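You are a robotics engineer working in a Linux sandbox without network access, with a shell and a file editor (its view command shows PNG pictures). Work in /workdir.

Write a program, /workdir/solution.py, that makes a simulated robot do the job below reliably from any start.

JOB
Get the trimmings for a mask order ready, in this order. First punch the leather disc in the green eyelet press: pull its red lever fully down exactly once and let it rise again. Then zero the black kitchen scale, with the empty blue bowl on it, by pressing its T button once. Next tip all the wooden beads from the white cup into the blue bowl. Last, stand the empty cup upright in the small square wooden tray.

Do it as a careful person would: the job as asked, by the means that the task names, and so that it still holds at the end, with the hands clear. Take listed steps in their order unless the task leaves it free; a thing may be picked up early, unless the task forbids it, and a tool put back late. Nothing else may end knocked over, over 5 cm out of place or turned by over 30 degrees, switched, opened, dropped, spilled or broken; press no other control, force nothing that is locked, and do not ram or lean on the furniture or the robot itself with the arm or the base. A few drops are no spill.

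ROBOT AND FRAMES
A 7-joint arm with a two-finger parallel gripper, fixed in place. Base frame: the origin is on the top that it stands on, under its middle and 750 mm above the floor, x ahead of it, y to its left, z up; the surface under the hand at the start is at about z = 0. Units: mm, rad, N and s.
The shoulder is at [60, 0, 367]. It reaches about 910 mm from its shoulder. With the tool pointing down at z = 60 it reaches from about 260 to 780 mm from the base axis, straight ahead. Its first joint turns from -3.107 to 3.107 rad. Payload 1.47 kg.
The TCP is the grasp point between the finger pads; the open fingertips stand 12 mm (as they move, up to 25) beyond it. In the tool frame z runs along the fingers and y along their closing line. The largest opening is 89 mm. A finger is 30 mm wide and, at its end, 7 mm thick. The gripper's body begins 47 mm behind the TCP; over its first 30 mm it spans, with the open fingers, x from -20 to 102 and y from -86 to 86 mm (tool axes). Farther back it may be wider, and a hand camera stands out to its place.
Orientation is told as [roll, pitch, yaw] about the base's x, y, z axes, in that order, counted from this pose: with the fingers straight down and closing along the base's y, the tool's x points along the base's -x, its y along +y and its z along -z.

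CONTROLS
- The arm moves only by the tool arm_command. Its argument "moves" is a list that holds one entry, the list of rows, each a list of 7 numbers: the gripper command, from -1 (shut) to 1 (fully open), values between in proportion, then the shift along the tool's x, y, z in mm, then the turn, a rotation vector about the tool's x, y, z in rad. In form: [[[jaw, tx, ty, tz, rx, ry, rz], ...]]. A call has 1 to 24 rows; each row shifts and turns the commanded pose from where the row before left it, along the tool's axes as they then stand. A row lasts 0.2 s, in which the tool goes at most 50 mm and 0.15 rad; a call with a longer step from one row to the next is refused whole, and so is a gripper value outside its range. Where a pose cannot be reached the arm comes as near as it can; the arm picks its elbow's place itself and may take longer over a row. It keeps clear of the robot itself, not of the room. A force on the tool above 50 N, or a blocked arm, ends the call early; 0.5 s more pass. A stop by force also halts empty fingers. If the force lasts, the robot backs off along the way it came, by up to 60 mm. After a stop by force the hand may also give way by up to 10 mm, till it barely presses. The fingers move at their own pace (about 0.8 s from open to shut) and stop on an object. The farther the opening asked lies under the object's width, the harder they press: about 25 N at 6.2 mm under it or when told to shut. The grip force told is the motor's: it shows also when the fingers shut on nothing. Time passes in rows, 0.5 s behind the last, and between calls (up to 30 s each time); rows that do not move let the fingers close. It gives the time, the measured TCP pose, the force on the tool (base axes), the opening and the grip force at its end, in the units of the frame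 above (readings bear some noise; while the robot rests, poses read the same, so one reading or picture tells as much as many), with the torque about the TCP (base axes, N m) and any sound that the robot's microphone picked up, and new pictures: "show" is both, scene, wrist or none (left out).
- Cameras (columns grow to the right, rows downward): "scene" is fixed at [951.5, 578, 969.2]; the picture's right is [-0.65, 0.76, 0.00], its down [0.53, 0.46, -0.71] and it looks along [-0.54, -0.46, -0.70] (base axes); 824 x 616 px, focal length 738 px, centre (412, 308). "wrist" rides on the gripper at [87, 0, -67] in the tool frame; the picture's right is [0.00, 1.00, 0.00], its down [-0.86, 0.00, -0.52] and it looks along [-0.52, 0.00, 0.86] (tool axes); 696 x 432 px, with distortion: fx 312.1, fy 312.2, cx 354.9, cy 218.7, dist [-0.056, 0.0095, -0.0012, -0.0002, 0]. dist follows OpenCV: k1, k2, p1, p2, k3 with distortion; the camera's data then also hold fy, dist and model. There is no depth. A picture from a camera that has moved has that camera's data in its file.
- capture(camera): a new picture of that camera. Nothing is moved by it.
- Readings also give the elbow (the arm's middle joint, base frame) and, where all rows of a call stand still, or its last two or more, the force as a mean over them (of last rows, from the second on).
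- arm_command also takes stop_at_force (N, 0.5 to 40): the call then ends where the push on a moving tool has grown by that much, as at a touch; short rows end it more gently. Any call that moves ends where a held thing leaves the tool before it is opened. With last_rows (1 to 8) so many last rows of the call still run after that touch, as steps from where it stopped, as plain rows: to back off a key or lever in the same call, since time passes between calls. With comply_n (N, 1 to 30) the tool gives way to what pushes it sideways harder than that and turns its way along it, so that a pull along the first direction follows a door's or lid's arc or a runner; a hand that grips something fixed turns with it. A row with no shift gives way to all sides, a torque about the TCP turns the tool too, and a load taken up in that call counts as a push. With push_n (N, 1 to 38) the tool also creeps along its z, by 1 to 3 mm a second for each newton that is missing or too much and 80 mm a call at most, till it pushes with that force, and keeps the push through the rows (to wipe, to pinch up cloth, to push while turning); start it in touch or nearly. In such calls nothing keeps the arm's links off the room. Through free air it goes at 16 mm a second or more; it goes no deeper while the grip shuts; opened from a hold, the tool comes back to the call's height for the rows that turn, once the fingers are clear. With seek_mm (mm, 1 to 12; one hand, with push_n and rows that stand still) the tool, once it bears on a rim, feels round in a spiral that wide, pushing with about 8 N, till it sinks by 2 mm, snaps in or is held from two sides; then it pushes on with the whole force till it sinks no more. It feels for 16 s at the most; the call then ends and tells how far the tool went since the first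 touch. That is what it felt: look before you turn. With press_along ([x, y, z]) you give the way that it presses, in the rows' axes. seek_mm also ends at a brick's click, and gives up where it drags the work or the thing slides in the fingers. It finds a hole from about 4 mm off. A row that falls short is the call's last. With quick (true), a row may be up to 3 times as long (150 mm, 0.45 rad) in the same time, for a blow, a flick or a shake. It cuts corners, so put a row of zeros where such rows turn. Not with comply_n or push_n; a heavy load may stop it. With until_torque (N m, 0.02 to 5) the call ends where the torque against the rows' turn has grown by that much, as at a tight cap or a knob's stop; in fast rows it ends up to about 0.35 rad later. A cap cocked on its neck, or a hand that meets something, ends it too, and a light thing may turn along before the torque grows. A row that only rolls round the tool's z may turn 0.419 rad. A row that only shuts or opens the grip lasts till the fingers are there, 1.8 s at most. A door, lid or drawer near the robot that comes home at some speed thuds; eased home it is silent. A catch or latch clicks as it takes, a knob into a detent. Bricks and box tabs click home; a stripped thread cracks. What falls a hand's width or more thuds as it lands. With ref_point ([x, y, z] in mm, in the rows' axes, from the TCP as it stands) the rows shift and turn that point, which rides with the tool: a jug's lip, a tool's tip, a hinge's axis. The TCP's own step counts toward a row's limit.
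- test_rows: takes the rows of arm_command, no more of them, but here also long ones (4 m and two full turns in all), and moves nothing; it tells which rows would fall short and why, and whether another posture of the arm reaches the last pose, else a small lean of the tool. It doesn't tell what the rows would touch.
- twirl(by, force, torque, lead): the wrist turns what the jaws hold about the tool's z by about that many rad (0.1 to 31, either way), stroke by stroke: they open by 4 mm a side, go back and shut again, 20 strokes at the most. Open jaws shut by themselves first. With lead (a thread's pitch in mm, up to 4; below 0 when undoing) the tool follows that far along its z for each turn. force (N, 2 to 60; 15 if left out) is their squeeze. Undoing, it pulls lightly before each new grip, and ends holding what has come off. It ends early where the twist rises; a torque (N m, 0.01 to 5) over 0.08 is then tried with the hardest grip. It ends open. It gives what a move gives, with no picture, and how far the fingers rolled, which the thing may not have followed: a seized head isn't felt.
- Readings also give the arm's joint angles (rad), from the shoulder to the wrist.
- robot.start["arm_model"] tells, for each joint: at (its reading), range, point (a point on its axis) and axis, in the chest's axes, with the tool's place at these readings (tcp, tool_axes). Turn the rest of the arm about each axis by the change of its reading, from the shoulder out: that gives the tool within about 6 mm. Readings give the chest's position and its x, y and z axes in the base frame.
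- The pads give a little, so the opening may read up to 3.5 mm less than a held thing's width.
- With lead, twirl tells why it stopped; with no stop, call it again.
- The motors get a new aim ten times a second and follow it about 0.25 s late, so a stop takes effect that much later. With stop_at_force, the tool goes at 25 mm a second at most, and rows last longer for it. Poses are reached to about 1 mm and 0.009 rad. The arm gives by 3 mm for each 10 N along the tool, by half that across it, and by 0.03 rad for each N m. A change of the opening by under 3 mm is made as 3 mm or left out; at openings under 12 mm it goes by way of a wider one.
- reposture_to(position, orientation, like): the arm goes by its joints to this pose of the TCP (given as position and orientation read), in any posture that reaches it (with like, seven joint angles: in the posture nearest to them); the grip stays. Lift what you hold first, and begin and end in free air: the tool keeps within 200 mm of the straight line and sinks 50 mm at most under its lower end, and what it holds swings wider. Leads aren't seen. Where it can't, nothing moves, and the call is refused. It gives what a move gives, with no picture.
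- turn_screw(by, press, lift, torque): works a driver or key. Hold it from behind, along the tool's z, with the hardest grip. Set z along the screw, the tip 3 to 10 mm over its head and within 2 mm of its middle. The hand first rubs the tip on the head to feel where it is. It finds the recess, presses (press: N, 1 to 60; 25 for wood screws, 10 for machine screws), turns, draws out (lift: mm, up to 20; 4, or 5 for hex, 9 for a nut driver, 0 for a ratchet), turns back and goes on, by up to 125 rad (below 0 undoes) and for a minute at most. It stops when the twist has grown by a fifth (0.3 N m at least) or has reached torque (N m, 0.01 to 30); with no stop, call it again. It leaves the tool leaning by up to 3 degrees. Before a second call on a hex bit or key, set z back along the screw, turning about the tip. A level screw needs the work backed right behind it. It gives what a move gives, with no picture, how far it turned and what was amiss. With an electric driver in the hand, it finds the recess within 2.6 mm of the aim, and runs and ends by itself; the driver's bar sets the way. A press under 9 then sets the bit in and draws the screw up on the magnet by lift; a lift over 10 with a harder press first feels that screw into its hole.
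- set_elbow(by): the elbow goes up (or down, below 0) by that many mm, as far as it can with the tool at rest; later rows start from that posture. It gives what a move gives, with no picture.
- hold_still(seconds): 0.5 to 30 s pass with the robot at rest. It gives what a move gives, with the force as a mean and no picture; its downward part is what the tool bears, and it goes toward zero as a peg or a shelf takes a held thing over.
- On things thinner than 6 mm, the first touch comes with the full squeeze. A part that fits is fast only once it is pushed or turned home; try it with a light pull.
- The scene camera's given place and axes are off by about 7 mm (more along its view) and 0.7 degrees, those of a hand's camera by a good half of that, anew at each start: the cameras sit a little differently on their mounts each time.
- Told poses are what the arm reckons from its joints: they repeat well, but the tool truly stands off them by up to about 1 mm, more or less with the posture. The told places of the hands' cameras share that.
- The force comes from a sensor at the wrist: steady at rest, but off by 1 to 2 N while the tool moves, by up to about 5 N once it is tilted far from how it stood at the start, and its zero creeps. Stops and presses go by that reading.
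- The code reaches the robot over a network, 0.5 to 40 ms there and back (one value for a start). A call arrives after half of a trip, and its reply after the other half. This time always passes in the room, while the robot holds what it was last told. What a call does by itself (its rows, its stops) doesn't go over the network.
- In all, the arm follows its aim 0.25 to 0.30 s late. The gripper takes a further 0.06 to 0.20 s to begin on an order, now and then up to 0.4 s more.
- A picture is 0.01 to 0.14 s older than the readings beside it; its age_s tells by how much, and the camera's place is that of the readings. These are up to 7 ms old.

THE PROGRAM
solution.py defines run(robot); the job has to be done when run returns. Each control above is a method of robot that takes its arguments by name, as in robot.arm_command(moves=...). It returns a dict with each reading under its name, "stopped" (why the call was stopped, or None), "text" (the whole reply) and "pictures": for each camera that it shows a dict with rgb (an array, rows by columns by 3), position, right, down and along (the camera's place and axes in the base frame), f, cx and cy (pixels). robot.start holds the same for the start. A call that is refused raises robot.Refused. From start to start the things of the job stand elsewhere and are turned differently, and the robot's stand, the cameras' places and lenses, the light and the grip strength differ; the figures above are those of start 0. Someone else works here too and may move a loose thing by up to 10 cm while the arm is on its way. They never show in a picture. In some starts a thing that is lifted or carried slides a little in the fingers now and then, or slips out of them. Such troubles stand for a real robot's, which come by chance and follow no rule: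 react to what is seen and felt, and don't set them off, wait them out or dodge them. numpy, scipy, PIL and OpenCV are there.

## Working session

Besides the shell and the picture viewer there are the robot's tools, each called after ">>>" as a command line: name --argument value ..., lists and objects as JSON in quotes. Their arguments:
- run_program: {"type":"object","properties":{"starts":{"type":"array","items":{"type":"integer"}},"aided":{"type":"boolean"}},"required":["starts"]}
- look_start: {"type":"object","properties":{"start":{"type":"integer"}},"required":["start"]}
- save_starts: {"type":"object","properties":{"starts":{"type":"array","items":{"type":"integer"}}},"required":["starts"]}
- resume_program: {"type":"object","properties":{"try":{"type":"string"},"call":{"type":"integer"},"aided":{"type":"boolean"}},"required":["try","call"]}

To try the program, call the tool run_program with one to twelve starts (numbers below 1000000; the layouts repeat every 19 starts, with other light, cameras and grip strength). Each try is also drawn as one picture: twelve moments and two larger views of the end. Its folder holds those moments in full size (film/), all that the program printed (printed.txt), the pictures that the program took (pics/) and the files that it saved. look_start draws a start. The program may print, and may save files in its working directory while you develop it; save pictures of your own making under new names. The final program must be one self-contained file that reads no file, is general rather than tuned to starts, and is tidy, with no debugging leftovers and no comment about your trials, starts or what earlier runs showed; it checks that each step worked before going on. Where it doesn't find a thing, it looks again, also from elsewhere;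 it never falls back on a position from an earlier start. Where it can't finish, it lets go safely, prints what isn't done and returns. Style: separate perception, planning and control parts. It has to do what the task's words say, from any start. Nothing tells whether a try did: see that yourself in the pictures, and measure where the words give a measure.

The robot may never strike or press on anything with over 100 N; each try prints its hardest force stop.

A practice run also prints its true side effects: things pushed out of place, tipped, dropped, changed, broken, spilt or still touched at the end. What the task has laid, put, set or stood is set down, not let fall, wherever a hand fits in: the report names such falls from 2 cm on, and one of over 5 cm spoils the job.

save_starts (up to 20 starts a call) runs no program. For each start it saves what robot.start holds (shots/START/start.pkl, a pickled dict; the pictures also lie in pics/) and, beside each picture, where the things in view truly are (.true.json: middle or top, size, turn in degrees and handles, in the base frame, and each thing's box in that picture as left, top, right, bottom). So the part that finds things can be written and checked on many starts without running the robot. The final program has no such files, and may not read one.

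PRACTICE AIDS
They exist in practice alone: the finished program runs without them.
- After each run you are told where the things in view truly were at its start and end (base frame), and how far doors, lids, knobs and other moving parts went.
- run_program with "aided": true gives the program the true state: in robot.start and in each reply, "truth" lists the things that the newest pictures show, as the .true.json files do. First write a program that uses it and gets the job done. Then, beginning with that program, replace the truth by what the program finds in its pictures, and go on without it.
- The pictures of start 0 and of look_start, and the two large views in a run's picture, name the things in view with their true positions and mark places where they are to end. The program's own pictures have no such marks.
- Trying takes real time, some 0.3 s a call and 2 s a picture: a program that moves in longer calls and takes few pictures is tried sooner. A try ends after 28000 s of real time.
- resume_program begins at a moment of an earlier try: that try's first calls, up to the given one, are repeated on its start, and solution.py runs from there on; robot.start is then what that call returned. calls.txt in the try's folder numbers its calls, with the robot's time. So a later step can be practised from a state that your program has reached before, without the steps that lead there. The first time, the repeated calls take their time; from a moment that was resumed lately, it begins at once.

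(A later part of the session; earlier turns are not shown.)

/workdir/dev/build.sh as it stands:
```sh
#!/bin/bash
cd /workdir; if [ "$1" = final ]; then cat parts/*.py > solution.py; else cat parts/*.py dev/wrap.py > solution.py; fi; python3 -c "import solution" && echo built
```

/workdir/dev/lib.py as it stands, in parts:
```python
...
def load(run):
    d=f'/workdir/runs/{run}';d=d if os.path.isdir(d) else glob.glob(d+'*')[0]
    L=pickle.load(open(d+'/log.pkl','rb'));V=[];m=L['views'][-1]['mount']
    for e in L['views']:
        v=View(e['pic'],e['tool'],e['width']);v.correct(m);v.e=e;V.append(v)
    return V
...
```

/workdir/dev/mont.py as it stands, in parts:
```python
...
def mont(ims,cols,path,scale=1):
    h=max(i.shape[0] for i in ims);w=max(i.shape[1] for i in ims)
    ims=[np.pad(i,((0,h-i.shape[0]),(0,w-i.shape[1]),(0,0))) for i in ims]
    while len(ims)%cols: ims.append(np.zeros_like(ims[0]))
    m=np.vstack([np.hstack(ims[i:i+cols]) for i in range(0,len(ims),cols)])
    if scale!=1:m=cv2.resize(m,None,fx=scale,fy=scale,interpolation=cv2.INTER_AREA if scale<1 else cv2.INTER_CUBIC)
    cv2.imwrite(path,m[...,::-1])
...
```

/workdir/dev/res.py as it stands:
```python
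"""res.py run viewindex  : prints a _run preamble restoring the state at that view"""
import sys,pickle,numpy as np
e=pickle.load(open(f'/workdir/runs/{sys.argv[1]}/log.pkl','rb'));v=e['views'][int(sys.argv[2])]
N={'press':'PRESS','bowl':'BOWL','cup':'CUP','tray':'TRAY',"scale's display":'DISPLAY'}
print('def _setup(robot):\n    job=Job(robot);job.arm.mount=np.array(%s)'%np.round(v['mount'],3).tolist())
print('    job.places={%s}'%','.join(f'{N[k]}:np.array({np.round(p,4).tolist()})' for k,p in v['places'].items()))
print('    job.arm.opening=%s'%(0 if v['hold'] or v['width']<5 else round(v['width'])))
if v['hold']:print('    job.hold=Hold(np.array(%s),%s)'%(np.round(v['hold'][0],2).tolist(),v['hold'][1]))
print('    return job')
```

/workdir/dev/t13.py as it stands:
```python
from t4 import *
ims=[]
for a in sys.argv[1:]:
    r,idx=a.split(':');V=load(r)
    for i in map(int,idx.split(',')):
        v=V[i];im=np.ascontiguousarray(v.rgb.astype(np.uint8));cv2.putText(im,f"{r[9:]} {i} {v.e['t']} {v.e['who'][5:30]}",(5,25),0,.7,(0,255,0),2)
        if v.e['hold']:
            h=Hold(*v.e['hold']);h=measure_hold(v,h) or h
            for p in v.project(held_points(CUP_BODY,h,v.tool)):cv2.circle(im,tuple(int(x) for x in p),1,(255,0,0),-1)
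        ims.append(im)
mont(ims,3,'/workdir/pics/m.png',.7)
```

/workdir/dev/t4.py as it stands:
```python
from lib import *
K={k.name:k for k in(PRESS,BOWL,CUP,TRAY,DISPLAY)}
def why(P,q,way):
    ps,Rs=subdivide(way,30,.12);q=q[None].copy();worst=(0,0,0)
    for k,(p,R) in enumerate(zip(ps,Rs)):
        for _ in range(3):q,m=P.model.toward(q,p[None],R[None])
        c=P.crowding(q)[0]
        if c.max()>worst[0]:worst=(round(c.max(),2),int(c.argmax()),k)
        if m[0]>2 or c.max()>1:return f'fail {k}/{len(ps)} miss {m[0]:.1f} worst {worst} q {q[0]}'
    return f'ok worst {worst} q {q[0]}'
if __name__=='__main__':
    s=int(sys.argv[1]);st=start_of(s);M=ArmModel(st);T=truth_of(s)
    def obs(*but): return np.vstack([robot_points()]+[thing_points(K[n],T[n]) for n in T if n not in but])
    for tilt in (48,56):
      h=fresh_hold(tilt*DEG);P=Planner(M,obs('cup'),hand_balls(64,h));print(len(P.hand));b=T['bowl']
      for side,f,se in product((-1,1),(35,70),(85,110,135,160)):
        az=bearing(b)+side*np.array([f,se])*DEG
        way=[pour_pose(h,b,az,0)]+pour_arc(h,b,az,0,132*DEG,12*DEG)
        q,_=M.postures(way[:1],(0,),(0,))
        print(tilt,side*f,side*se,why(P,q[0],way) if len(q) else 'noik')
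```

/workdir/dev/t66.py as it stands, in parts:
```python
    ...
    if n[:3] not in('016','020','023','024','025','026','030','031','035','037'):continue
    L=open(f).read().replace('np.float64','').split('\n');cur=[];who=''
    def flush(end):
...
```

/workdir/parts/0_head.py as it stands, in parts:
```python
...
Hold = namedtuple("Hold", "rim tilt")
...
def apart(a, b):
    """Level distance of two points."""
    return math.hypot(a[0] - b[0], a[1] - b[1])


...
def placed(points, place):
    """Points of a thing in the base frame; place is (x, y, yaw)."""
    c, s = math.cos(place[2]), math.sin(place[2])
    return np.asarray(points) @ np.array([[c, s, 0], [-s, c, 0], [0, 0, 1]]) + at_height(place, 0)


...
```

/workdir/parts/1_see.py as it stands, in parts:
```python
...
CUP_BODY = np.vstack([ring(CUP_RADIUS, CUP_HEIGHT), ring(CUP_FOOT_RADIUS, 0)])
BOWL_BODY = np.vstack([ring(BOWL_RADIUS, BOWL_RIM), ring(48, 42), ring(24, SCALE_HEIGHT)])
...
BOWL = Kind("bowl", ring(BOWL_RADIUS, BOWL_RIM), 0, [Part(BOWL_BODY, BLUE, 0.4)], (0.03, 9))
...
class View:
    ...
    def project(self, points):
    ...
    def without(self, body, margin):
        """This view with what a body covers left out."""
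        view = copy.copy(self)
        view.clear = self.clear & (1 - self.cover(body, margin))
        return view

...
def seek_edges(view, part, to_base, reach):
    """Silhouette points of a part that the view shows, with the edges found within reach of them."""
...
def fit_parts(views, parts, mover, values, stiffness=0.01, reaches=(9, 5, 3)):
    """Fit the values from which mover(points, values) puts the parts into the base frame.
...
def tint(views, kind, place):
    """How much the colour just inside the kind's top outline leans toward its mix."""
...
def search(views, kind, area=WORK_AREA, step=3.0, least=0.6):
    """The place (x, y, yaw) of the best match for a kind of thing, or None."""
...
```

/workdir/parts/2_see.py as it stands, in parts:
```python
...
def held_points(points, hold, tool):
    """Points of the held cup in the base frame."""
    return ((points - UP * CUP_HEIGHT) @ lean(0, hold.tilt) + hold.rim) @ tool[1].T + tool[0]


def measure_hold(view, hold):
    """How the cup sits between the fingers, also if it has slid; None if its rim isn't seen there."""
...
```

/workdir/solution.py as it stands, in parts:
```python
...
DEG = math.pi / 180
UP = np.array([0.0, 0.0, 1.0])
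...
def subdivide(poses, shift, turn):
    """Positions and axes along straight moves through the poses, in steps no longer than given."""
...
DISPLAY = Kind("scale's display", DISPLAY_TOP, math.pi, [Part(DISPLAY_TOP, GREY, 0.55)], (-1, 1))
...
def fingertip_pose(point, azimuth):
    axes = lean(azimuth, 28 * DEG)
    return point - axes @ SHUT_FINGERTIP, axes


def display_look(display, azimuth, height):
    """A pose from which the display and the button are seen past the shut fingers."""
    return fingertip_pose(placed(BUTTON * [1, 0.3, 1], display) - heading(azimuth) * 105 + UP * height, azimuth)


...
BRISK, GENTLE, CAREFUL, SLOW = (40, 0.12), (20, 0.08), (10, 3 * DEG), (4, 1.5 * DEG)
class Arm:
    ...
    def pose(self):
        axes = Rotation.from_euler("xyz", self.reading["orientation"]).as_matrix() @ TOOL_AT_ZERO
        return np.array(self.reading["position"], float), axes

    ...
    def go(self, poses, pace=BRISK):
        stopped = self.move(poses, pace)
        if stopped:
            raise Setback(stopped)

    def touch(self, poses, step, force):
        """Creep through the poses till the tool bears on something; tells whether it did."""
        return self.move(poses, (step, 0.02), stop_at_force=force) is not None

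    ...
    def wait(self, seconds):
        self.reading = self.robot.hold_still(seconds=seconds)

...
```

View /workdir/runs/040_start601/film.png

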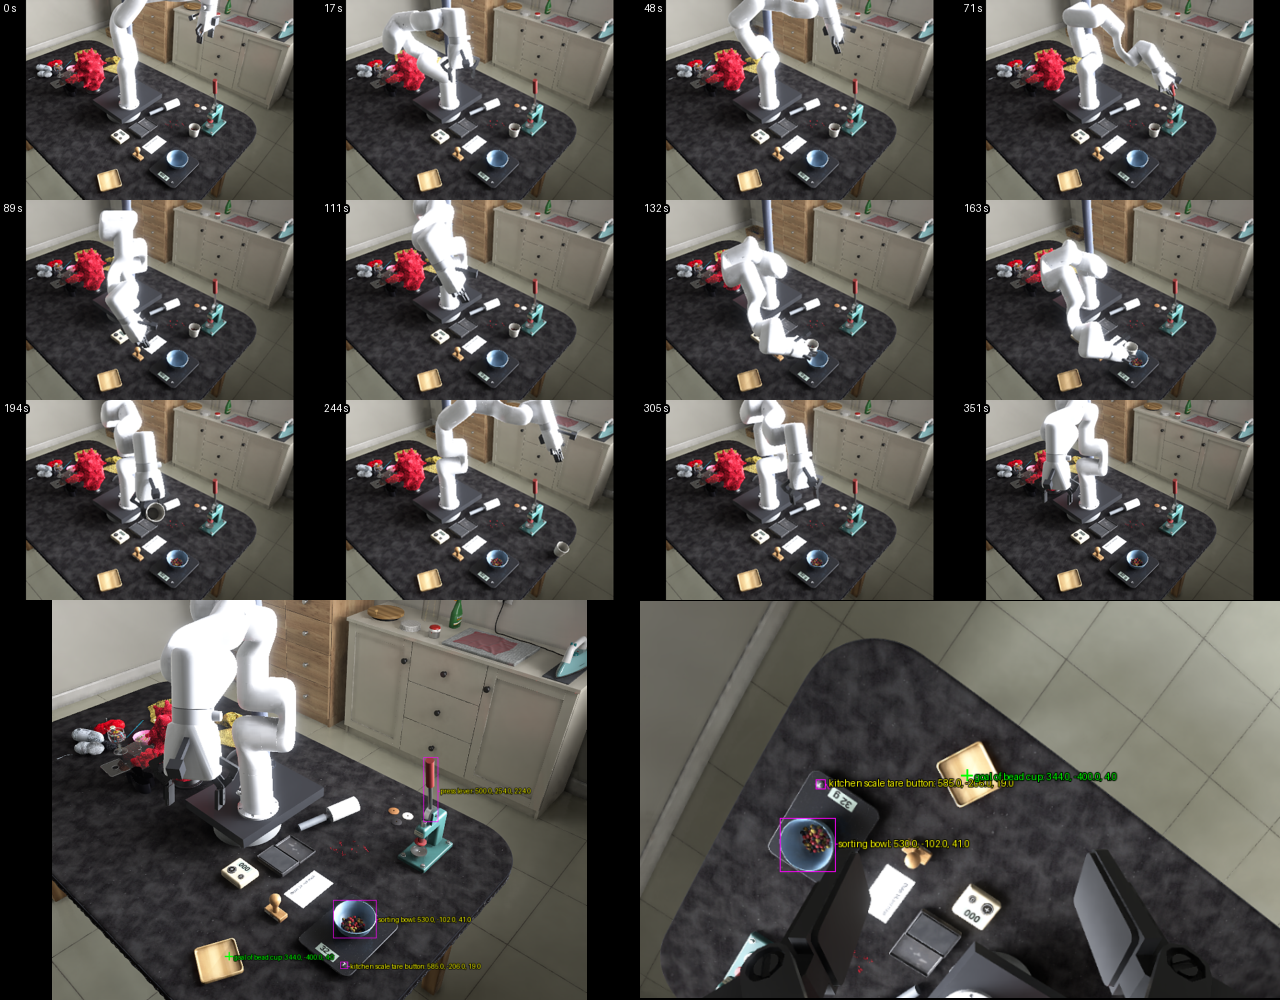

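```bash
cd /workdir; python3 dev/t13.py 040_start601:23,24,27,28,32 040_start603:12; sed -n 117,134p runs/040_start601/events.txt | sed 's/np.float64//g' | cut -c1-200; for s in 603 ; do grep -n "" runs/040_start$s/events.txt | sed 's/np.float64//g' | awk '/zero_scale/{f=1} /tip_beads/{f=0} f' | grep -v "repost" | cut -c1-190; done;  grep -n "note bowl" runs/040_start603/events.txt
```

```text
  plan from_here<from_here<carry_to<stand<with_cup<stand_cup 0 of 72 None
  ELBOW [-1.25  0.76  0.63  1.96  0.55  1.02 -2.34] -> [-0.96  0.67  0.31  1.93  0.77  1.14 -2.48] None
  plan from_here<from_here<carry_to<stand<with_cup<stand_cup 0 of 72 None
  view 23 look<look<carry_to<stand<with_cup<stand_cup
  hold (array([ 7.14, -1.69, 36.18]), (56.0))
  beads False
  plan from_gate<carry_to<stand<with_cup<stand_cup 37 of 131 ((2.21), (-144.41389671644671), array([-0.27,  0.39,  0.08,  1.25, -0.82,  2.13,  2.12]), array([-0.54,  0.94, -0.05,  1.75, -0.95,  1.16, 
  plan from_here<from_here<rise<take_posture<enter<carry_to<stand<with_cup<stand_cup 3 of 3 ((0.11), (0.0), None, array([-1.06,  0.18,  0.35,  1.58,  0.83,  1.79, -1.94]))
  move go<rise<take_posture<enter<carry_to<stand<with_cup<stand_cup t 167.6 p [ 511.4 -153.7  499.3] q [-1.04  0.18  0.32  1.58  0.83  1.8  -1.95] F [0.5, -0.1, -0.5] w 58.5   
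  repost  dt 1.5 p [494.3 -91.5 498.9] q [-0.92  0.22  0.34  1.51  0.75  1.96 -1.27] dq 0.01
  repost  dt 1.5 p [424.8 -52.7 499.9] q [-0.8   0.21  0.33  1.48  0.56  2.22 -0.59] dq 0.02
  repost  dt 1.5 p [ 327.  -113.   499.2] q [-0.7   0.18  0.27  1.46  0.07  2.47  0.1 ] dq 0.05
  repost  dt 2.1 p [ 311.2 -220.5  499.7] q [-0.51  0.22  0.09  1.42 -0.44  2.39  0.76] dq 0.01
  repost  dt 1.4 p [ 369.  -275.5  499.7] q [-0.38  0.31  0.04  1.34 -0.7   2.22  1.44] dq 0.03
  repost  dt 1.5 p [ 444.9 -264.9  499.5] q [-0.22  0.39  0.01  1.26 -0.8   2.12  2.11] dq 0.07
  move go<enter<carry_to<stand<with_cup<stand_cup t 179.6 p [ 490.1 -295.8  144.3] q [-0.31  0.9   0.03  1.42 -0.73  1.57  2.53] F [0.2, 0.1, -0.5] w 55.5   
  view 24 look<look<stand<with_cup<stand_cup
  hold (array([ 8.2 , -1.  , 48.05]), (56.0))
47:  plan from_gate<approach_button<zero_scale 33 of 45 ((0.35), (28.343157144119516), array([-0.58, -0.17, -0.2 ,  1.83,  0.44,  1.35, -1.34]), array([-0.46,  0.69,  0.03,  1.97,  1.13,  0.
48:  plan from_here<from_here<rise<take_posture<enter<approach_button<zero_scale 3 of 3 ((0.26), (0.0), None, array([ 0.13, -0.44,  0.22,  2.11,  0.23,  1.04,  0.35]))
49:  move go<rise<take_posture<enter<approach_button<zero_scale t 83.2 p [464.7 190.9 500.1] q [ 0.13 -0.44  0.21  2.11  0.23  1.04  0.35] F [-0.1, 0.4, 0.4] w 0.0   
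55:  move go<enter<approach_button<zero_scale t 92.6 p [ 454.9 -257.   240.8] q [-0.5   0.05 -0.23  2.32  0.74  0.74 -1.78] F [0.2, 0.2, 0.4] w 0.0   
56:  move go<sight_button<approach_button<zero_scale t 93.4 p [ 454.6 -256.9  240.9] q [-0.5   0.05 -0.23  2.32  0.74  0.74 -1.78] F [0.1, 0.4, 0.9] w 0.0   
57:  view 9 look<look<sight_button<approach_button<zero_scale
58:  note bowl [ 529.13 -106.29    0.  ]
59:  button [ 584.3  -208.88   21.  ]
60:  move go<sight_button<approach_button<zero_scale t 94.6 p [ 455.8 -256.1  140.5] q [-0.52  0.3  -0.17  2.32  1.03  0.59 -2.08] F [0.3, 1.2, 0.5] w 0.0   
61:  view 10 look<look<sight_button<approach_button<zero_scale
62:  note bowl [ 528.98 -106.77    0.  ]
63:  button [ 583.8  -209.38   21.  ]
64:  move go<button_is_clear<approach_button<zero_scale t 96.2 p [ 541.6 -231.5  130.6] q [-0.43  0.45 -0.1   2.13  1.04  0.53 -1.92] F [-0.2, 0.1, 0.2] w 0.0   
65:  view 11 look<look<button_is_clear<approach_button<zero_scale
66:  note bowl [ 529.53 -105.88    0.  ]
67:  move go<press_button<zero_scale t 98.0 p [ 585.9 -208.    57.7] q [-0.43  0.7   0.    1.96  1.16  0.41 -1.99] F [0.4, 0.2, 1.1] w 0.0   
68:  move touch<press_button<zero_scale t 101.9 p [ 585.5 -208.    47.3] q [-0.44  0.72  0.02  1.95  1.18  0.4  -2.02] F [-0.2, 0.4, 2.5] w 0.0 {'stop_at_force': 6} STOP stopped in row 16: t
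69:  move go<press_button<zero_scale t 104.8 p [ 455.4 -256.8  140.2] q [-0.56  0.3  -0.13  2.31  1.03  0.59 -2.08] F [-0.2, 0.4, 0.4] w 0.0   
70:  view 12 look<look<read_display<shows_zero<zero_scale
71:  note bowl [ 507.83 -170.69   -0.  ]
72:  plan from_here<from_here<shows_zero<zero_scale 5 of 6 ((0.08), (0.0), None, array([-0.68,  0.45, -0.23,  2.13,  1.05,  1.01, -1.43]))
73:  move go<shows_zero<zero_scale t 110.7 p [ 442.5 -280.8  140.3] q [-0.69  0.45 -0.23  2.12  1.04  1.02 -1.43] F [0.0, 0.6, 0.6] w 0.0   
74:  view 13 look<look<read_display<shows_zero<zero_scale
75:  note bowl [ 504.57 -170.17   -0.  ]
76:  reads_zero None
77:  grip plan ((0.34), array([135.,  56.,   0.]), array([-0.71,  0.38,  0.76,  1.38,  0.53,  2.12, -2.13]), array([-0.31,  1.36,  0.51,  1.03,  0.14,  1.55, -2.4 ])) 7.7
25:  note bowl [ 530.33 -103.63    0.  ]
58:  note bowl [ 529.13 -106.29    0.  ]
62:  note bowl [ 528.98 -106.77    0.  ]
66:  note bowl [ 529.53 -105.88    0.  ]
71:  note bowl [ 507.83 -170.69   -0.  ]
75:  note bowl [ 504.57 -170.17   -0.  ]
103:  note bowl [ 511.59 -171.14   -0.  ]
107:  note bowl [ 512.22 -170.55   -0.  ]
```

View /workdir/pics/m.png

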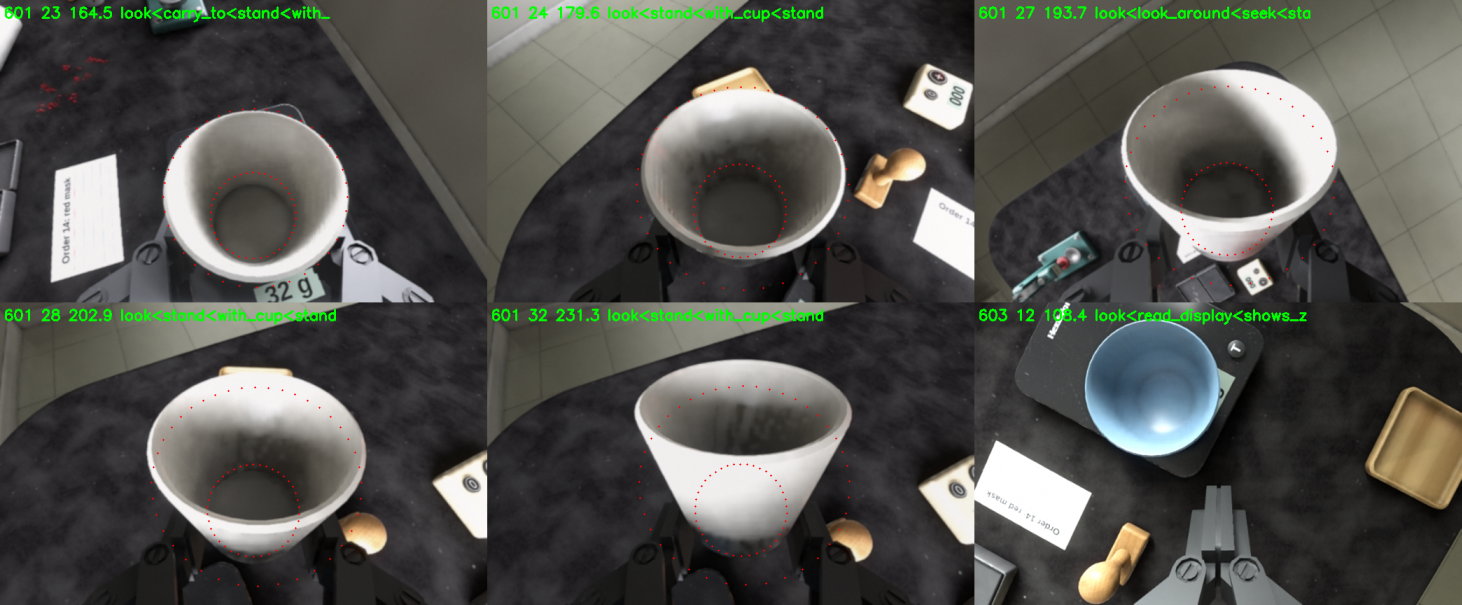

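```bash
cd /workdir; cat dev/holds.py; sed -n 45,66p runs/040_start603/calls.txt | cut -c1-200; grep -h "" runs/030_start505/events.txt | grep -n "note bowl\|press_button\|button_is_clear" | cut -c1-140; ls runs/040_start603 runs/040_start603/film
```

```text
import sys,glob,re
import numpy as np
for p in sys.argv[1:]:
  for d in sorted(glob.glob(f'/workdir/runs/{p}_start*'),key=lambda d:int(d.split('start')[1])):
    L=open(d+'/events.txt').read().split('\n');out=[];prev=None
    for k,l in enumerate(L):
        if l.startswith('  hold ('):
            h=np.array([float(x) for x in re.findall(r'-?\d+\.\d*',l)[:3]]);w=[m for m in L[:k] if m.startswith('  view')][-1].split()
            if prev is not None and np.linalg.norm(h-prev)>3.5:out.append(f"v{w[1]}:{w[2].replace('look<','').split('<')[0]}/{w[2].replace('look<','').split('<')[1][:5]} {np.round(h-prev)[[0,2]].astype(int)}")
            prev=h
    if out:print(d.split('/')[-1],*out,sep=' | ')
45 85.9 s reposture_to
46 87.3 s reposture_to
47 88.8 s reposture_to
48 90.6 s reposture_to
49 92.6 s arm_command
50 93.4 s arm_command
51 93.4 s capture
52 94.6 s arm_command
53 94.6 s capture
54 96.2 s arm_command
55 96.2 s capture
56 98.0 s arm_command
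57 101.9 s arm_command
58 104.8 s arm_command
59 108.4 s hold_still
60 108.4 s capture
61 110.7 s arm_command
62 110.7 s capture
63 121.0 s arm_command
64 122.6 s arm_command
65 124.3 s reposture_to
66 125.9 s reposture_to
24:  note bowl [657.89 163.46   0.01]
53:  note bowl [658.36 161.89  -0.01]
57:  note bowl [658.19 161.14  -0.01]
59:  move go<button_is_clear<approach_button<zero_scale t 88.3 p [722.1 119.  129.9] q [ 0.24  0.72 -0.05  1.82  0.16  0.11 -0.12] F [-0.5, 
60:  view 11 look<look<button_is_clear<approach_button<zero_scale
61:  move go<press_button<zero_scale t 90.3 p [771.3 128.2  57.3] q [ 0.22  1.03 -0.04  1.49  0.15  0.13 -0.11] F [-0.2, -0.7, 0.9] w 0.0   
62:  move touch<press_button<zero_scale t 94.3 p [772.4 128.5  47.8] q [ 0.22  1.06 -0.04  1.47  0.15  0.12 -0.11] F [-0.4, 0.3, 2.4] w 0.0 
63:  move go<press_button<zero_scale t 97.2 p [641.8  81.1 140.4] q [ 0.12  0.5   0.04  2.19  0.15 -0.04 -0.18] F [-0.1, 0.2, 0.8] w 0.0   
65:  note bowl [689.42 114.67  -0.  ]
99:  note bowl [691.09 114.08   0.  ]
103:  note bowl [690.88 114.73  -0.03]
runs/040_start603:
calls.txt
events.txt
film
film.png
log.pkl
pics
printed.txt
solution.py

runs/040_start603/film:
00_0s.png
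01_12s.png
02_24s.png
03_58s.png
04_75s.png
05_86s.png
06_105s.png
07_121s.png
08_138s.png
09_155s.png
10_177s.png
11_193s.png
```

```bash
cd /workdir; cat > dev/creep.py <<'E'
import sys,glob,re,os
for r in sys.argv[1:]:
  for d in sorted(glob.glob(f'/workdir/runs/{r}_start*'),key=lambda d:int(d.split('start')[1])):
    if not os.path.exists(d+'/events.txt'):continue
    L=open(d+'/events.txt').read().replace('np.float64','').split('\n')
    out=[];w=None;t=0
    for l in L:
        m=re.search(r' t ([\d.]+) p.* w ([\d.]+)',l)
        if m:t,w=float(m[1]),float(m[2])
        if l.startswith('  hold ('):
            h=[float(x) for x in re.findall(r'-?\d+\.\d*',l)[:4]];out.append(f'{h[0]:.0f},{h[2]:.0f}')
        if l.startswith('  hold None'):out.append('?')
        if l.startswith('SETBACK'):out.append('|')
    print(d.split('/')[-1][:3],d.split('start')[1],' '.join(out[:26]))
E
python3 dev/creep.py 030 035 037 040
```

```text
030 500 2,30 2,30 3,30 3,30 3,30 4,31 3,31 3,30 3,30 3,30 3,30 3,29
030 501 2,28 3,27 2,27 3,28 3,28 3,28 4,27 3,28 3,26 3,26 4,26 4,26
030 502 0,28 1,28 1,28 1,28 1,28 2,28 0,28 1,27 1,27 1,27 1,27 1,28
030 503 2,27 3,28 3,28 3,28 4,28 3,29 3,29 3,28 4,27 4,27 3,27 3,27
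030 504 2,28 2,27 2,27 3,28 3,28 3,29 2,29 3,28 2,27 2,27 1,27 2,27
030 505 2,28 2,27 3,28 3,28 4,28 3,29 3,29 3,28 3,26 3,26 3,26 3,26
030 506 2,28 2,28 4,29 5,29 5,29 9,35 9,34 9,34 9,34 12,41 12,41 12,41 12,41
030 507 2,27 2,28 3,28 4,26 3,28 4,29 4,28 4,26 3,26 3,26 3,26 3,26
030 508 2,30 3,30 3,29 3,30 3,30 3,31 3,30 3,30 5,33 5,37 5,37 7,42
030 509 3,28 3,28 3,28 4,28 3,28 5,27 5,28 3,28 3,28 4,26 4,26 4,26
030 510 2,25 2,25 2,25 3,25 3,26 3,26 3,26 3,25 3,23 3,23 3,24 3,24
030 511 2,28 3,27 3,27 3,28 4,28 4,27 6,30 4,26 3,27 3,27 4,27 3,27
035 512 -0,28 0,27 0,27 1,28 1,28 1,29 1,28 1,28 0,27 0,27 0,27 0,28
035 513 1,27 1,27 1,27 2,28 2,28 2,29 1,28 2,28 5,33 7,35 7,36 7,35
035 514 1,28 1,27 1,27 2,27 2,28 2,29 3,27 2,27 1,27 1,27 1,27 1,28 1,27
035 515 2,27 2,27 2,27 4,28 5,29 5,29 4,29 4,28 7,32 7,31 7,32 7,31
035 516 2,27 1,28 1,27 2,28 2,28 3,30 3,29 2,29 2,29 | 1,28 4,31 6,32 10,35 10,35
035 517 2,27 2,27 2,27 3,27 3,28 3,28 2,28 3,27 2,27 2,26 2,26 2,26
035 518 2,27 3,26 2,27 3,27 7,31 7,32 6,32 10,34 9,34 12,36 12,36 11,36
035 520 3,28 3,27 4,28 4,28 4,28 4,28 4,28 4,28 4,27 4,27 4,27 4,27
035 526 2,26 1,27 1,30 2,31 2,30 2,32 2,32 2,31 1,30 1,30 1,30 1,30
035 530 4,27 4,27 8,30 10,28 12,29 12,31 ? 13,28 15,33 14,32 14,32 14,32
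035 531 2,27 3,27 3,28 3,28 4,28 4,29 3,29 4,28 3,27 3,27 3,27 3,27
035 532 3,27 4,26 4,27 4,27 4,27 4,27 5,26 8,30 12,34 12,34 12,34 12,34
037 516 0,28 3,32 3,33 5,33 5,33 5,34 4,34 4,33 4,32 4,32 3,32 4,32
037 533 2,28 3,29 3,29 4,29 4,29 4,29 4,28 7,33 7,33 7,33 7,33 7,34
037 535 1,28 1,28 1,27 2,28 2,28 2,29 1,29 2,28 1,26 1,26 1,27 1,27
037 538 0,28 0,28 0,28 1,28 2,29 1,29 1,29 1,28 0,28 0,28 0,28 0,28
037 539 0,27 1,27 0,27 2,27 2,28 2,29 1,29 1,28 1,27 1,27 1,27 0,27
037 543 0,28 0,27 0,28 1,28 1,28 1,29 0,29 1,28 1,26 1,27 0,28 0,27
037 544 0,27 0,27 0,28 1,28 1,28 1,28 1,29 1,27 3,31 8,37 8,37 8,38 8,38
037 545 3,28 3,28 3,28 4,28 4,27 4,27 4,28 4,28 3,28 3,28 3,28 3,28
037 546 -0,28 1,27 0,27 1,31 2,31 1,31 1,31 1,31 1,31 1,31 1,30 1,30
037 549 3,27 3,27 3,27 4,27 4,28 4,29 3,29 4,27 3,27 3,27 3,27 3,27
037 552 2,28 2,27 5,29 5,30 6,30 8,33 7,33 10,36 11,39 11,39 10,39 11,39
037 554 2,28 2,28 2,28 3,28 3,28 3,29 8,34 11,38 | 1,29 1,28 2,33 1,33 1,34 1,34
040 600 1,27 2,27 2,27 4,30 5,30 5,30 4,30 4,30 7,33 7,33 7,32 7,33
040 601 -0,28 2,29 6,32 9,38 9,38 9,37 8,37 9,38 7,36 8,48 8,49 10,48 ? ? ? ? ? ? | |
040 602 5,28 6,31 10,34 11,33 11,33 11,33 10,35 14,38 17,41 16,45 16,45 16,45
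040 603 2,24 6,26 6,26 7,26 8,26 7,27 7,26 7,26 12,32 11,32 12,31 11,31
040 604 2,28 2,27 3,28 3,28 4,28 4,28 3,29 3,28 3,27 3,28 3,28 3,28
040 605 3,27 3,27 3,27 4,27 4,27 5,28 4,28 4,27 4,27 4,27 3,27 3,27
040 606 3,28 4,28 4,28 5,28 5,29 6,29 5,30 5,28 4,28 4,28 4,28 4,28
040 607 2,27 2,28 6,30 7,31 7,31 7,31 7,32 7,31 9,34 10,36 9,38 8,38
040 608 3,30 5,30 5,30 5,31 5,31 | 5,30 5,30 5,30 3,29 3,29 4,31 5,32 5,32 5,32 4,32 5,32 4,32 4,32 4,31 4,32
040 609 4,28 4,28 6,31 7,31 7,31 7,32 8,30 7,31 8,32 | 3,28 4,28 4,28 4,28 4,28
040 610 2,29 2,29 2,29 3,29 3,30 3,30 3,30 3,29 2,29 2,29 2,29 2,29
040 611 1,30 1,30 2,30 3,30 3,30 3,31 2,31 2,30 2,30 2,29 2,30 2,30
```

```bash
cd /workdir; dev/build.sh; python3 dev/res.py 040_start603 11 >> solution.py; cat >> solution.py <<'E'
def _run(robot):
    job=_setup(robot);arm=job.arm;az=28.343157*DEG;b=np.array([583.8,-209.38,21.])
    def tell(tag):
        r=robot.capture(camera='scene');t=[x for x in r['truth']['things'] if 'bowl' in x['name']] if isinstance(r['truth'],dict) else [x for x in r['truth'] if 'bowl' in x['name']]
        print(tag,arm.reading['time_s'],arm.pose[0],[(x['centre'],x.get('yaw')) for x in t],arm.reading['ft_force'])
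    tell('start')
    arm.go([fingertip_pose(b+UP*h,az) for h in (60,7)],GENTLE);tell('down')
    arm.touch([fingertip_pose(b-UP*12,az)],.9,6);tell('touch')
    arm.go([fingertip_pose(b+UP*60,az),display_look(job.places[DISPLAY],az,90)],GENTLE);tell('up')
    arm.wait(3);tell('wait')
E
```

```text
built
```

>>> resume_program --try "040_start603" --call 55 --aided true

```text
start 603: the program ran to its end; ended at 108 s after 9 calls; force stops 0; side effects: bead bowl was pushed out of place; picture: runs/041_start603/film.png
truly, at the start (base frame, mm): press lever middle [500.0, 254.0, 224.0], turned to -0.0 degrees (shut 0.0, open 65.0); kitchen scale tare button middle [585.0, -206.0, 19.0], slid to -0.0 (shut 0.0, open 2.0); bead cup middle [569.0, 131.0, 30.0], turned -52.0 degrees; sorting bowl middle [530.0, -102.0, 41.0], turned 0.0 degrees; wooden tray top [596.0, -439.0, 4.0], turned -178.0 degrees
truly, at the end (base frame, mm): press lever middle [500.0, 254.0, 224.0], turned to -0.0 degrees (shut 0.0, open 65.0); kitchen scale tare button middle [585.0, -206.0, 19.0], slid to -0.0 (shut 0.0, open 2.0); bead cup middle [569.0, 131.0, 30.0], turned -52.0 degrees; sorting bowl middle [510.0, -169.0, 41.0], turned 16.0 degrees; wooden tray top [596.0, -439.0, 4.0], turned -178.0 degrees; rubber stamp middle [340.0, -200.0, 39.0], turned 0.0 degrees; kitchen scale middle [530.0, -120.0, 9.0], turned 0.0 degrees; index card middle [340.0, -70.0, 0.0], turned 90.0 degrees; wooden tray middle [596.0, -439.0, 6.0], turned -178.0 degrees; zero key middle [183.0, -185.0, 25.0], slid to -0.0 (shut 0.0, open 2.0); row counter middle [160.0, -170.0, 12.0], turned 0.0 degrees; count key middle [143.0, -185.0, 25.0], slid to -0.0 (shut 0.0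, open 2.0); ink pad middle [200.0, -20.0, 8.0], turned 0.0 degrees
truly, parts that move: press lever turns from 0 (shut) to 65 (open) degrees: -0 at the start, -0 to 65 on the way, -0 at the end; kitchen scale tare button slides from 0 (shut) to 2 (open) mm: -0 at the start, -0 to 1.5 on the way, -0 at the end; press ram slides from 0 (shut) to 24 (open) mm: -0 at the start, -0 to 23.5 on the way, -0 at the end; roll of sticky tape turns from 0 (shut) to 360 (open) degrees: 0 at the start, 0 to 0 on the way, 0 at the end; zero key slides from 0 (shut) to 2 (open) mm: -0 at the start, -0 to -0 on the way, -0 at the end; count key slides from 0 (shut) to 2 (open) mm: -0 at the start, -0 to -0 on the way, -0 at the end
start 96.2 [ 541.6 -231.5  130.4] [([530.0, -102.0, 41.0], 0.0)] [0.0, 0.4, 0.1]
down 98.1 [ 585.5 -208.5   58.1] [([510.0, -169.0, 41.0], 16.0)] [0.2, 0.4, 0.8]
touch 101.7 [ 585.8 -208.6   47.6] [([510.0, -169.0, 41.0], 16.0)] [-0.2, 0.4, 3.1]
up 104.7 [ 455.8 -256.5  140.2] [([510.0, -169.0, 41.0], 16.0)] [0.0, 0.3, 0.5]
wait 108.3 [ 455.9 -256.7  140.3] [([510.0, -169.0, 41.0], 16.0)] [-0.2, 0.3, 0.4]
```

```bash
cd /workdir; dev/build.sh; python3 dev/res.py 040_start603 11 >> solution.py; cat >> solution.py <<'E'
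def _run(robot):
    job=_setup(robot);arm=job.arm;az=28.343157*DEG;b=np.array([583.8,-209.38,21.])
    def tell(tag):
        r=robot.capture(camera='wrist');t=[x for x in r['truth']['things'] if 'bowl' in x['name']] if isinstance(r['truth'],dict) else [x for x in r['truth'] if 'bowl' in x['name']]
        print(tag,arm.reading['time_s'],arm.pose[0],[(x['centre'],x.get('yaw')) for x in t],arm.reading['ft_force'])
    tell('start')
    P,A=subdivide([arm.aim]+[fingertip_pose(b+UP*h,az) for h in (60,7)],*GENTLE)
    for p,a in list(zip(P,A))[1:]:
        arm.go([(p,a)],GENTLE);tell('down')
E
```

```text
built
```

>>> resume_program --try "040_start603" --call 55 --aided true

```text
start 603: the program ran to its end; ended at 102 s after 13 calls; force stops 0; side effects: bead bowl was pushed out of place; picture: runs/042_start603/film.png
truly, at the start (base frame, mm): press lever middle [500.0, 254.0, 224.0], turned to -0.0 degrees (shut 0.0, open 65.0); kitchen scale tare button middle [585.0, -206.0, 19.0], slid to -0.0 (shut 0.0, open 2.0); bead cup middle [569.0, 131.0, 30.0], turned -52.0 degrees; sorting bowl middle [530.0, -102.0, 41.0], turned 0.0 degrees; wooden tray top [596.0, -439.0, 4.0], turned -178.0 degrees
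truly, at the end (base frame, mm): press lever middle [500.0, 254.0, 224.0], turned to -0.0 degrees (shut 0.0, open 65.0); kitchen scale tare button middle [585.0, -206.0, 19.0], slid to -0.0 (shut 0.0, open 2.0); bead cup middle [569.0, 131.0, 30.0], turned -52.0 degrees; sorting bowl middle [525.0, -162.0, 41.0], turned 1.0 degrees; wooden tray top [596.0, -439.0, 4.0], turned -178.0 degrees; kitchen scale middle [530.0, -120.0, 9.0], turned 0.0 degrees; wooden tray middle [596.0, -439.0, 6.0], turned -178.0 degrees; rubber stamp middle [340.0, -200.0, 39.0], turned 0.0 degrees; index card middle [340.0, -70.0, 0.0], turned 90.0 degrees; zero key middle [183.0, -185.0, 25.0], slid to -0.0 (shut 0.0, open 2.0); ink pad middle [200.0, -20.0, 8.0], turned 0.0 degrees; row counter middle [160.0, -170.0, 12.0], turned 0.0 degrees; count key middle [143.0, -185.0, 25.0], slid to -0.0 (shut 0.0, open 2.0)
truly, parts that move: press lever turns from 0 (shut) to 65 (open) degrees: -0 at the start, -0 to -0 on the way, -0 at the end; kitchen scale tare button slides from 0 (shut) to 2 (open) mm: -0 at the start, -0 to -0 on the way, -0 at the end; zero key slides from 0 (shut) to 2 (open) mm: -0 at the start, -0 to -0 on the way, -0 at the end; count key slides from 0 (shut) to 2 (open) mm: -0 at the start, -0 to -0 on the way, -0 at the end
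start 96.2 [ 541.6 -231.4  130.5] [([530.0, -102.0, 41.0], 0.0)] [0.0, 0.4, 0.1]
down 97.3 [ 555.8 -224.3  123.6] [([530.0, -102.0, 41.0], 0.0)] [-0.2, 0.5, 0.7]
down 98.1 [ 570.2 -216.7  117. ] [([530.0, -102.0, 41.0], 0.0)] [-0.1, 0.3, 0.8]
down 99.0 [ 584.7 -208.8  110.6] [([539.0, -152.0, 41.0], 0.0)] [-0.1, 0.4, 0.1]
down 99.8 [ 585.6 -208.8   93.4] [([542.0, -172.0, 41.0], 0.0)] [-0.3, 0.4, 0.7]
down 100.7 [ 585.  -208.9   75.2] [([525.0, -162.0, 41.0], 1.0)] [0.1, 0.6, 0.7]
down 101.5 [ 585.7 -208.4   58.5] [([525.0, -162.0, 41.0], 1.0)] [-0.4, 0.3, 0.8]
```

```bash
cd /workdir; grep -n "" runs/040_start608/events.txt | sed 's/np.float64//g' | awk '/approach_bowl/{f=1} f' | grep -v "repost\|  plan\|  hold" | cut -c1-150 | head -24;  grep -n "" runs/040_start609/events.txt | sed 's/np.float64//g' | grep -B8 -A3 SETBACK | cut -c1-220; python3 dev/t13.py 040_start608:16,17,18,19 040_start602:22,24,25,26,27
```

```text
89:  move go<approach_bowl<pour<with_cup<tip_beads t 122.1 p [349.5 189.4 151.2] q [-1.32  1.23  1.26  2.48 -0.43  0.86 -1.69] F [0.6, -0.5, -1.1] w 6
90:  view 16 look<look<check_grip<approach_bowl<pour<with_cup<tip_beads
92:  move go<approach_bowl<pour<with_cup<tip_beads t 126.3 p [659.7  43.2 150.7] q [-0.97  1.4   1.19  1.43 -0.27  1.12 -1.7 ] F [0.5, -0.1, -1.0] w 6
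93:  view 17 look<look<check_grip<approach_bowl<pour<with_cup<tip_beads
95:  move go<aim_at_bowl<approach_bowl<pour<with_cup<tip_beads t 127.2 p [658.6  41.1 140.3] q [-0.97  1.42  1.18  1.43 -0.28  1.11 -1.71] F [0.6, -0.
96:  move go<tip<aim_at_bowl<approach_bowl<pour<with_cup<tip_beads t 131.0 p [694.1  39.1 149. ] q [-0.56  1.15  1.01  1.23 -0.76  1.3  -1.86] F [0.2,
97:  view 18 look<look<tip<aim_at_bowl<approach_bowl<pour<with_cup<tip_beads
99:  note bowl [661.01  91.39   0.  ]
100:  move go<tip<aim_at_bowl<approach_bowl<pour<with_cup<tip_beads t 132.7 p [695.8  42.7 116.4] q [-0.53  1.04  0.89  1.48 -1.    1.05 -1.62] F [0.1
101:  view 19 look<look<tip<aim_at_bowl<approach_bowl<pour<with_cup<tip_beads
103:  move go<aim_at_bowl<approach_bowl<pour<with_cup<tip_beads t 137.8 p [659.1  40.3 141. ] q [-0.97  1.42  1.18  1.43 -0.29  1.11 -1.7 ] F [0.5, -0
104:SETBACK the bowl is not where it was
106:  move go<carry_to<let_go<with_cup<tip_beads t 142.9 p [353.3 188.8 150.5] q [-0.94  1.29  1.27  2.07 -0.46  1.39 -1.92] F [0.6, -0.6, -1.0] w 61.
107:  move go<set_down<let_go<with_cup<tip_beads t 144.0 p [353.3 188.9 100.7] q [-0.89  1.35  1.17  2.04 -0.52  1.33 -1.97] F [0.4, -0.5, -0.8] w 61.
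108:  view 20 look<look<set_down<let_go<with_cup<tip_beads
110:  move go<set_down<let_go<with_cup<tip_beads t 145.0 p [352.3 188.8  67.2] q [-0.87  1.4   1.11  2.   -0.57  1.31 -1.99] F [0.3, -0.6, -1.1] w 61.
111:  view 21 look<look<set_down<let_go<with_cup<tip_beads
113:  move touch<set_down<let_go<with_cup<tip_beads t 147.6 p [352.2 189.   39. ] q [-0.83  1.44  1.06  1.97 -0.6   1.28 -2.01] F [0.0, -0.7, -0.7] w 
114:  move touch<set_down<let_go<with_cup<tip_beads t 149.7 p [352.3 188.8  32.3] q [-0.83  1.45  1.05  1.96 -0.61  1.27 -2.02] F [0.7, -0.4, 0.0] w 6
115:  view 22 look<look<set_down<let_go<with_cup<tip_beads
117:  note cup [348.75 192.4    0.  ]
118:  move go<set_down<let_go<with_cup<tip_beads t 152.2 p [352.6 189.1 102.7] q [-0.9   1.34  1.17  2.04 -0.52  1.33 -1.97] F [0.2, -0.7, -0.4] w 81.
120:  move go<rise<let_go<with_cup<tip_beads t 156.1 p [379.  207.2 501.1] q [-0.86  0.98  1.77  1.56  0.02  1.91 -1.59] F [0.4, -0.7, -0.1] w 88.8   
124:  view 23 look<look<look_around<with_cup<tip_beads
120:  plan from_here<from_here<carry_to<stand<with_cup<stand_cup 0 of 72 None
121:  ELBOW [-1.6   1.06  1.04  1.97  0.03  0.92 -1.97] -> [-0.86  0.65  0.21  1.92  0.83  1.19 -2.51] None
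122:  plan from_here<from_here<carry_to<stand<with_cup<stand_cup 15 of 72 ((0.36), (27.07297154751626), None, array([-0.93,  1.11,  0.17,  1.44,  1.27,  0.84, -2.37]))
123:  move go<carry_to<stand<with_cup<stand_cup t 170.2 p [ 459.1 -441.3  146.3] q [-1.18  0.77  0.05  1.67  1.11  1.13 -2.34] F [0.8, 1.3, -0.7] w 60.5   
124:  view 23 look<look<stand<with_cup<stand_cup
125:  hold (array([ 7.99, -0.5 , 32.44]), (56.0))
126:  note tray [ 615.34 -365.03    1.16]
127:  move go<set_down<stand<with_cup<stand_cup t 171.7 p [ 529.8 -406.4  123.6] q [-1.07  0.83  0.11  1.65  1.18  1.   -2.32] F [0.6, 0.7, -0.6] w 0.0  STOP stopped in row 5: the held thing left the tool; the commanded 
128:SETBACK stopped in row 5: the held thing left the tool; the commanded pose is now the measured one
129:  plan from_here<from_here<rise<let_go<with_cup<stand_cup 3 of 3 ((0.11), (0.0), None, array([-1.1 ,  0.21,  0.05,  1.58,  0.98,  1.41, -1.71]))
130:  move go<rise<let_go<with_cup<stand_cup t 176.1 p [ 498.3 -378.6  499.2] q [-1.09  0.2   0.04  1.58  0.98  1.41 -1.71] F [1.1, 1.4, -0.6] w 88.8   
131:  repost  dt 2.3 p [ 627.1 -111.   500. ] q [-0.57  0.12  0.11  1.63  0.82  1.26 -1.13] dq 0.06
```

View /workdir/pics/m.png

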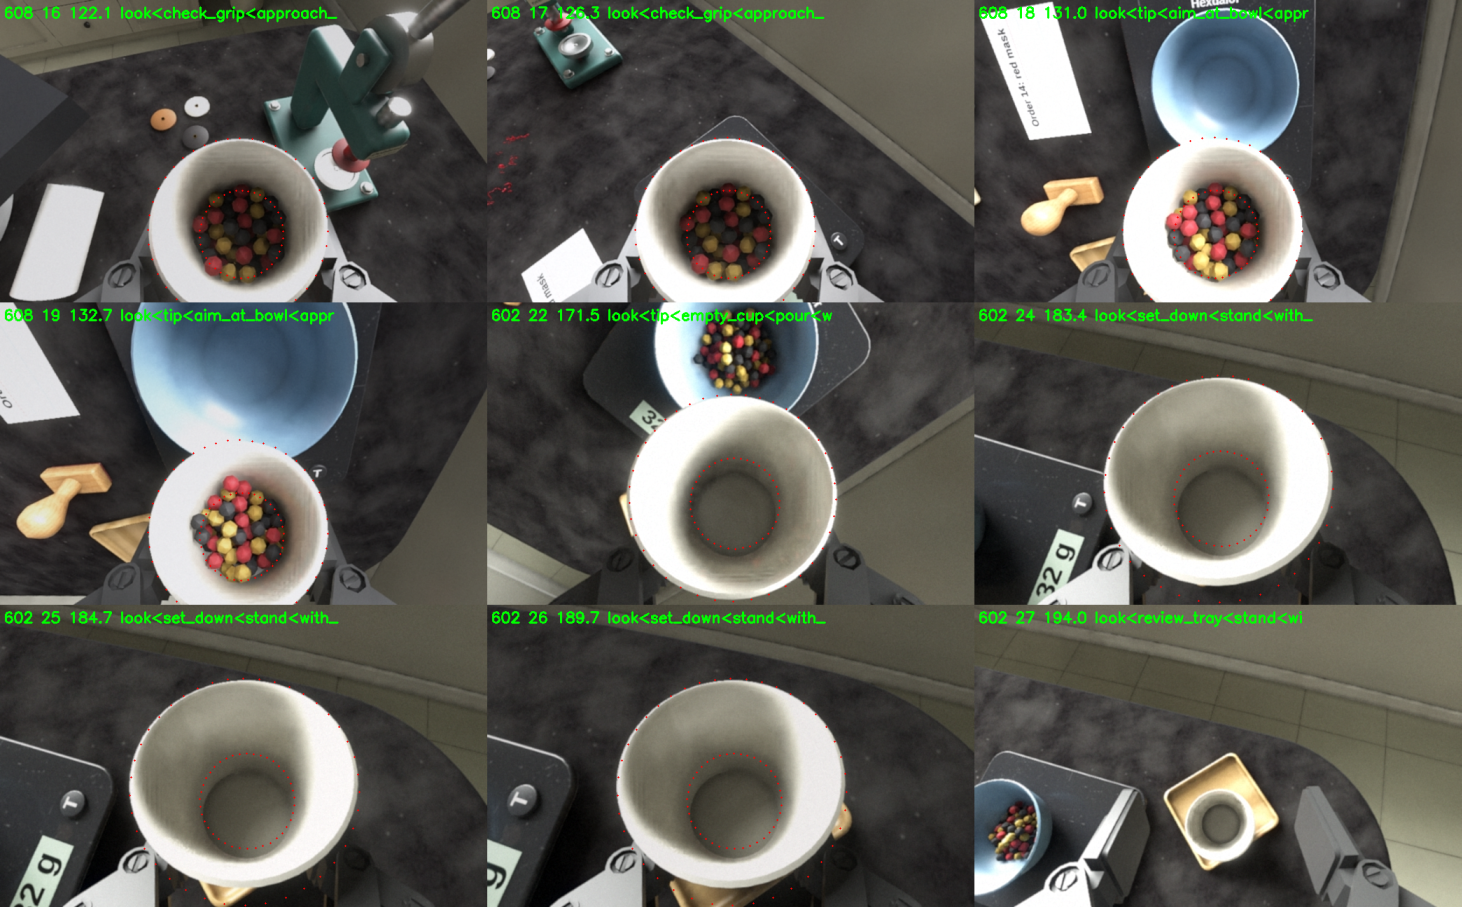

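```bash
cd /workdir; cat > /tmp/c.py <<'E'
import sys,glob,os;sys.path.insert(0,'/workdir/dev')
from t4 import *
for d in sorted(glob.glob('/workdir/runs/0[34][0357]_start*')):
    if not os.path.exists(d+'/log.pkl'):continue
    V=load(os.path.basename(d));o=[]
    for i,v in enumerate(V):
        if 'aim_at_bowl' not in v.e['who']:continue
        h=Hold(*v.e['hold']);h=measure_hold(v,h) or h
        w=v.without(held_points(CUP_BODY,h,v.tool),10);p=v.e['places']['bowl']
        val,sup=fit_parts([w],BOWL.parts,lambda points,x:placed(points,x)+UP*x[3],np.r_[p,0],stiffness=np.array([.01,.01,1000,.4]))
        o.append(f'{sup[0]:.2f} dz{val[3]:.1f} t{tint([w],BOWL,val[:3]):.2f} d{apart(val,p):.1f}')
    print(d[-12:],' | '.join(o))
E
python3 /tmp/c.py
```

```text
030_start500 1.00 dz0.6 t0.56 d1.2 | 1.00 dz1.1 t0.49 d0.5
030_start501 1.00 dz-0.3 t0.63 d1.7 | 1.00 dz-0.5 t0.57 d0.6
030_start502 1.00 dz-1.7 t0.74 d3.1 | 1.00 dz-2.2 t0.64 d1.0
030_start503 1.00 dz-0.7 t0.35 d1.0 | 1.00 dz-0.9 t0.28 d0.2
030_start504 1.00 dz-1.0 t0.64 d1.2 | 1.00 dz-0.8 t0.58 d0.4
030_start505 1.00 dz-0.2 t0.64 d1.8 | 1.00 dz-0.3 t0.53 d0.7
030_start506 1.00 dz-0.0 t0.64 d1.5 | 1.00 dz0.4 t0.53 d0.4
030_start507 1.00 dz-0.7 t0.56 d2.0 | 1.00 dz-0.5 t0.45 d0.5
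030_start508 1.00 dz1.2 t0.85 d1.7 | 1.00 dz0.9 t0.71 d0.8
030_start509 1.00 dz-0.1 t0.66 d1.9 | 1.00 dz-0.0 t0.61 d0.2
030_start510 1.00 dz-2.7 t0.80 d2.9 | 1.00 dz-2.2 t0.76 d0.6
030_start511 1.00 dz-0.8 t0.69 d1.7 | 0.92 dz-0.4 t0.62 d0.9Traceback (most recent call last):
  File "/tmp/c.py", line 5, in <module>
    V=load(os.path.basename(d));o=[]
  File "/workdir/dev/lib.py", line 21, in load
    L=pickle.load(open(d+'/log.pkl','rb'));V=[];m=L['views'][-1]['mount']
                                                  ~~~~~~~~~~^^^^
IndexError: list index out of range
```

```bash
cd /workdir; sed -i "s#'/workdir/runs/0\[34\]\[0357\]_start\*'#'/workdir/runs/040_start*'#" /tmp/c.py; python3 /tmp/c.py; cat > /tmp/d.py <<'E'
import sys,glob,os;sys.path.insert(0,'/workdir/dev')
from t4 import *
V=load('040_start608');v=V[19];h=Hold(*v.e['hold']);h=measure_hold(v,h) or h
w=v.without(held_points(CUP_BODY,h,v.tool),10);p=v.e['places']['bowl']
im=np.ascontiguousarray(v.rgb.astype(np.uint8));im[w.clear==0]//=2
pts,edges,n,c=seek_edges(w,BOWL.parts[0],lambda q:placed(q,p),9);print(c,len(pts))
for q in v.project(placed(BOWL_BODY,p)):cv2.circle(im,tuple(int(x) for x in q),1,(255,0,0),-1)
for q in edges:cv2.circle(im,tuple(int(x) for x in q),2,(0,255,0),-1)
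mont([im],1,'/workdir/pics/m.png',1)
E
python3 /tmp/d.py
```

```text
040_start600 1.00 dz0.0 t0.64 d1.7 | 1.00 dz-0.0 t0.57 d0.5
040_start601 1.00 dz2.0 t0.86 d3.0 | 0.83 dz2.2 t0.75 d0.9
040_start602 1.00 dz-0.8 t0.69 d3.2 | 0.79 dz-0.8 t0.65 d0.2
040_start603 1.00 dz0.4 t0.74 d7.1 | 1.00 dz1.2 t0.66 d0.9
040_start604 1.00 dz0.1 t0.64 d2.7 | 1.00 dz-0.1 t0.59 d0.7
040_start605 1.00 dz-1.1 t0.70 d2.4 | 1.00 dz-1.0 t0.61 d0.6
040_start606 1.00 dz-0.5 t0.66 d2.8 | 1.00 dz-0.4 t0.61 d1.2
040_start607 1.00 dz0.0 t0.98 d1.4 | 1.00 dz-0.3 t0.79 d0.2
040_start608 1.00 dz2.8 t0.76 d3.3 | 0.52 dz2.6 t0.73 d1.0 | 1.00 dz2.8 t0.78 d1.5 | 1.00 dz3.5 t0.70 d1.4
040_start609 1.00 dz-0.0 t0.80 d1.9 | 1.00 dz-0.2 t0.69 d0.2
040_start610 1.00 dz-0.5 t0.48 d1.8 | 1.00 dz-0.6 t0.41 d0.6
040_start611 1.00 dz0.7 t0.81 d0.8 | 1.00 dz0.4 t0.69 d0.5
28 28
```

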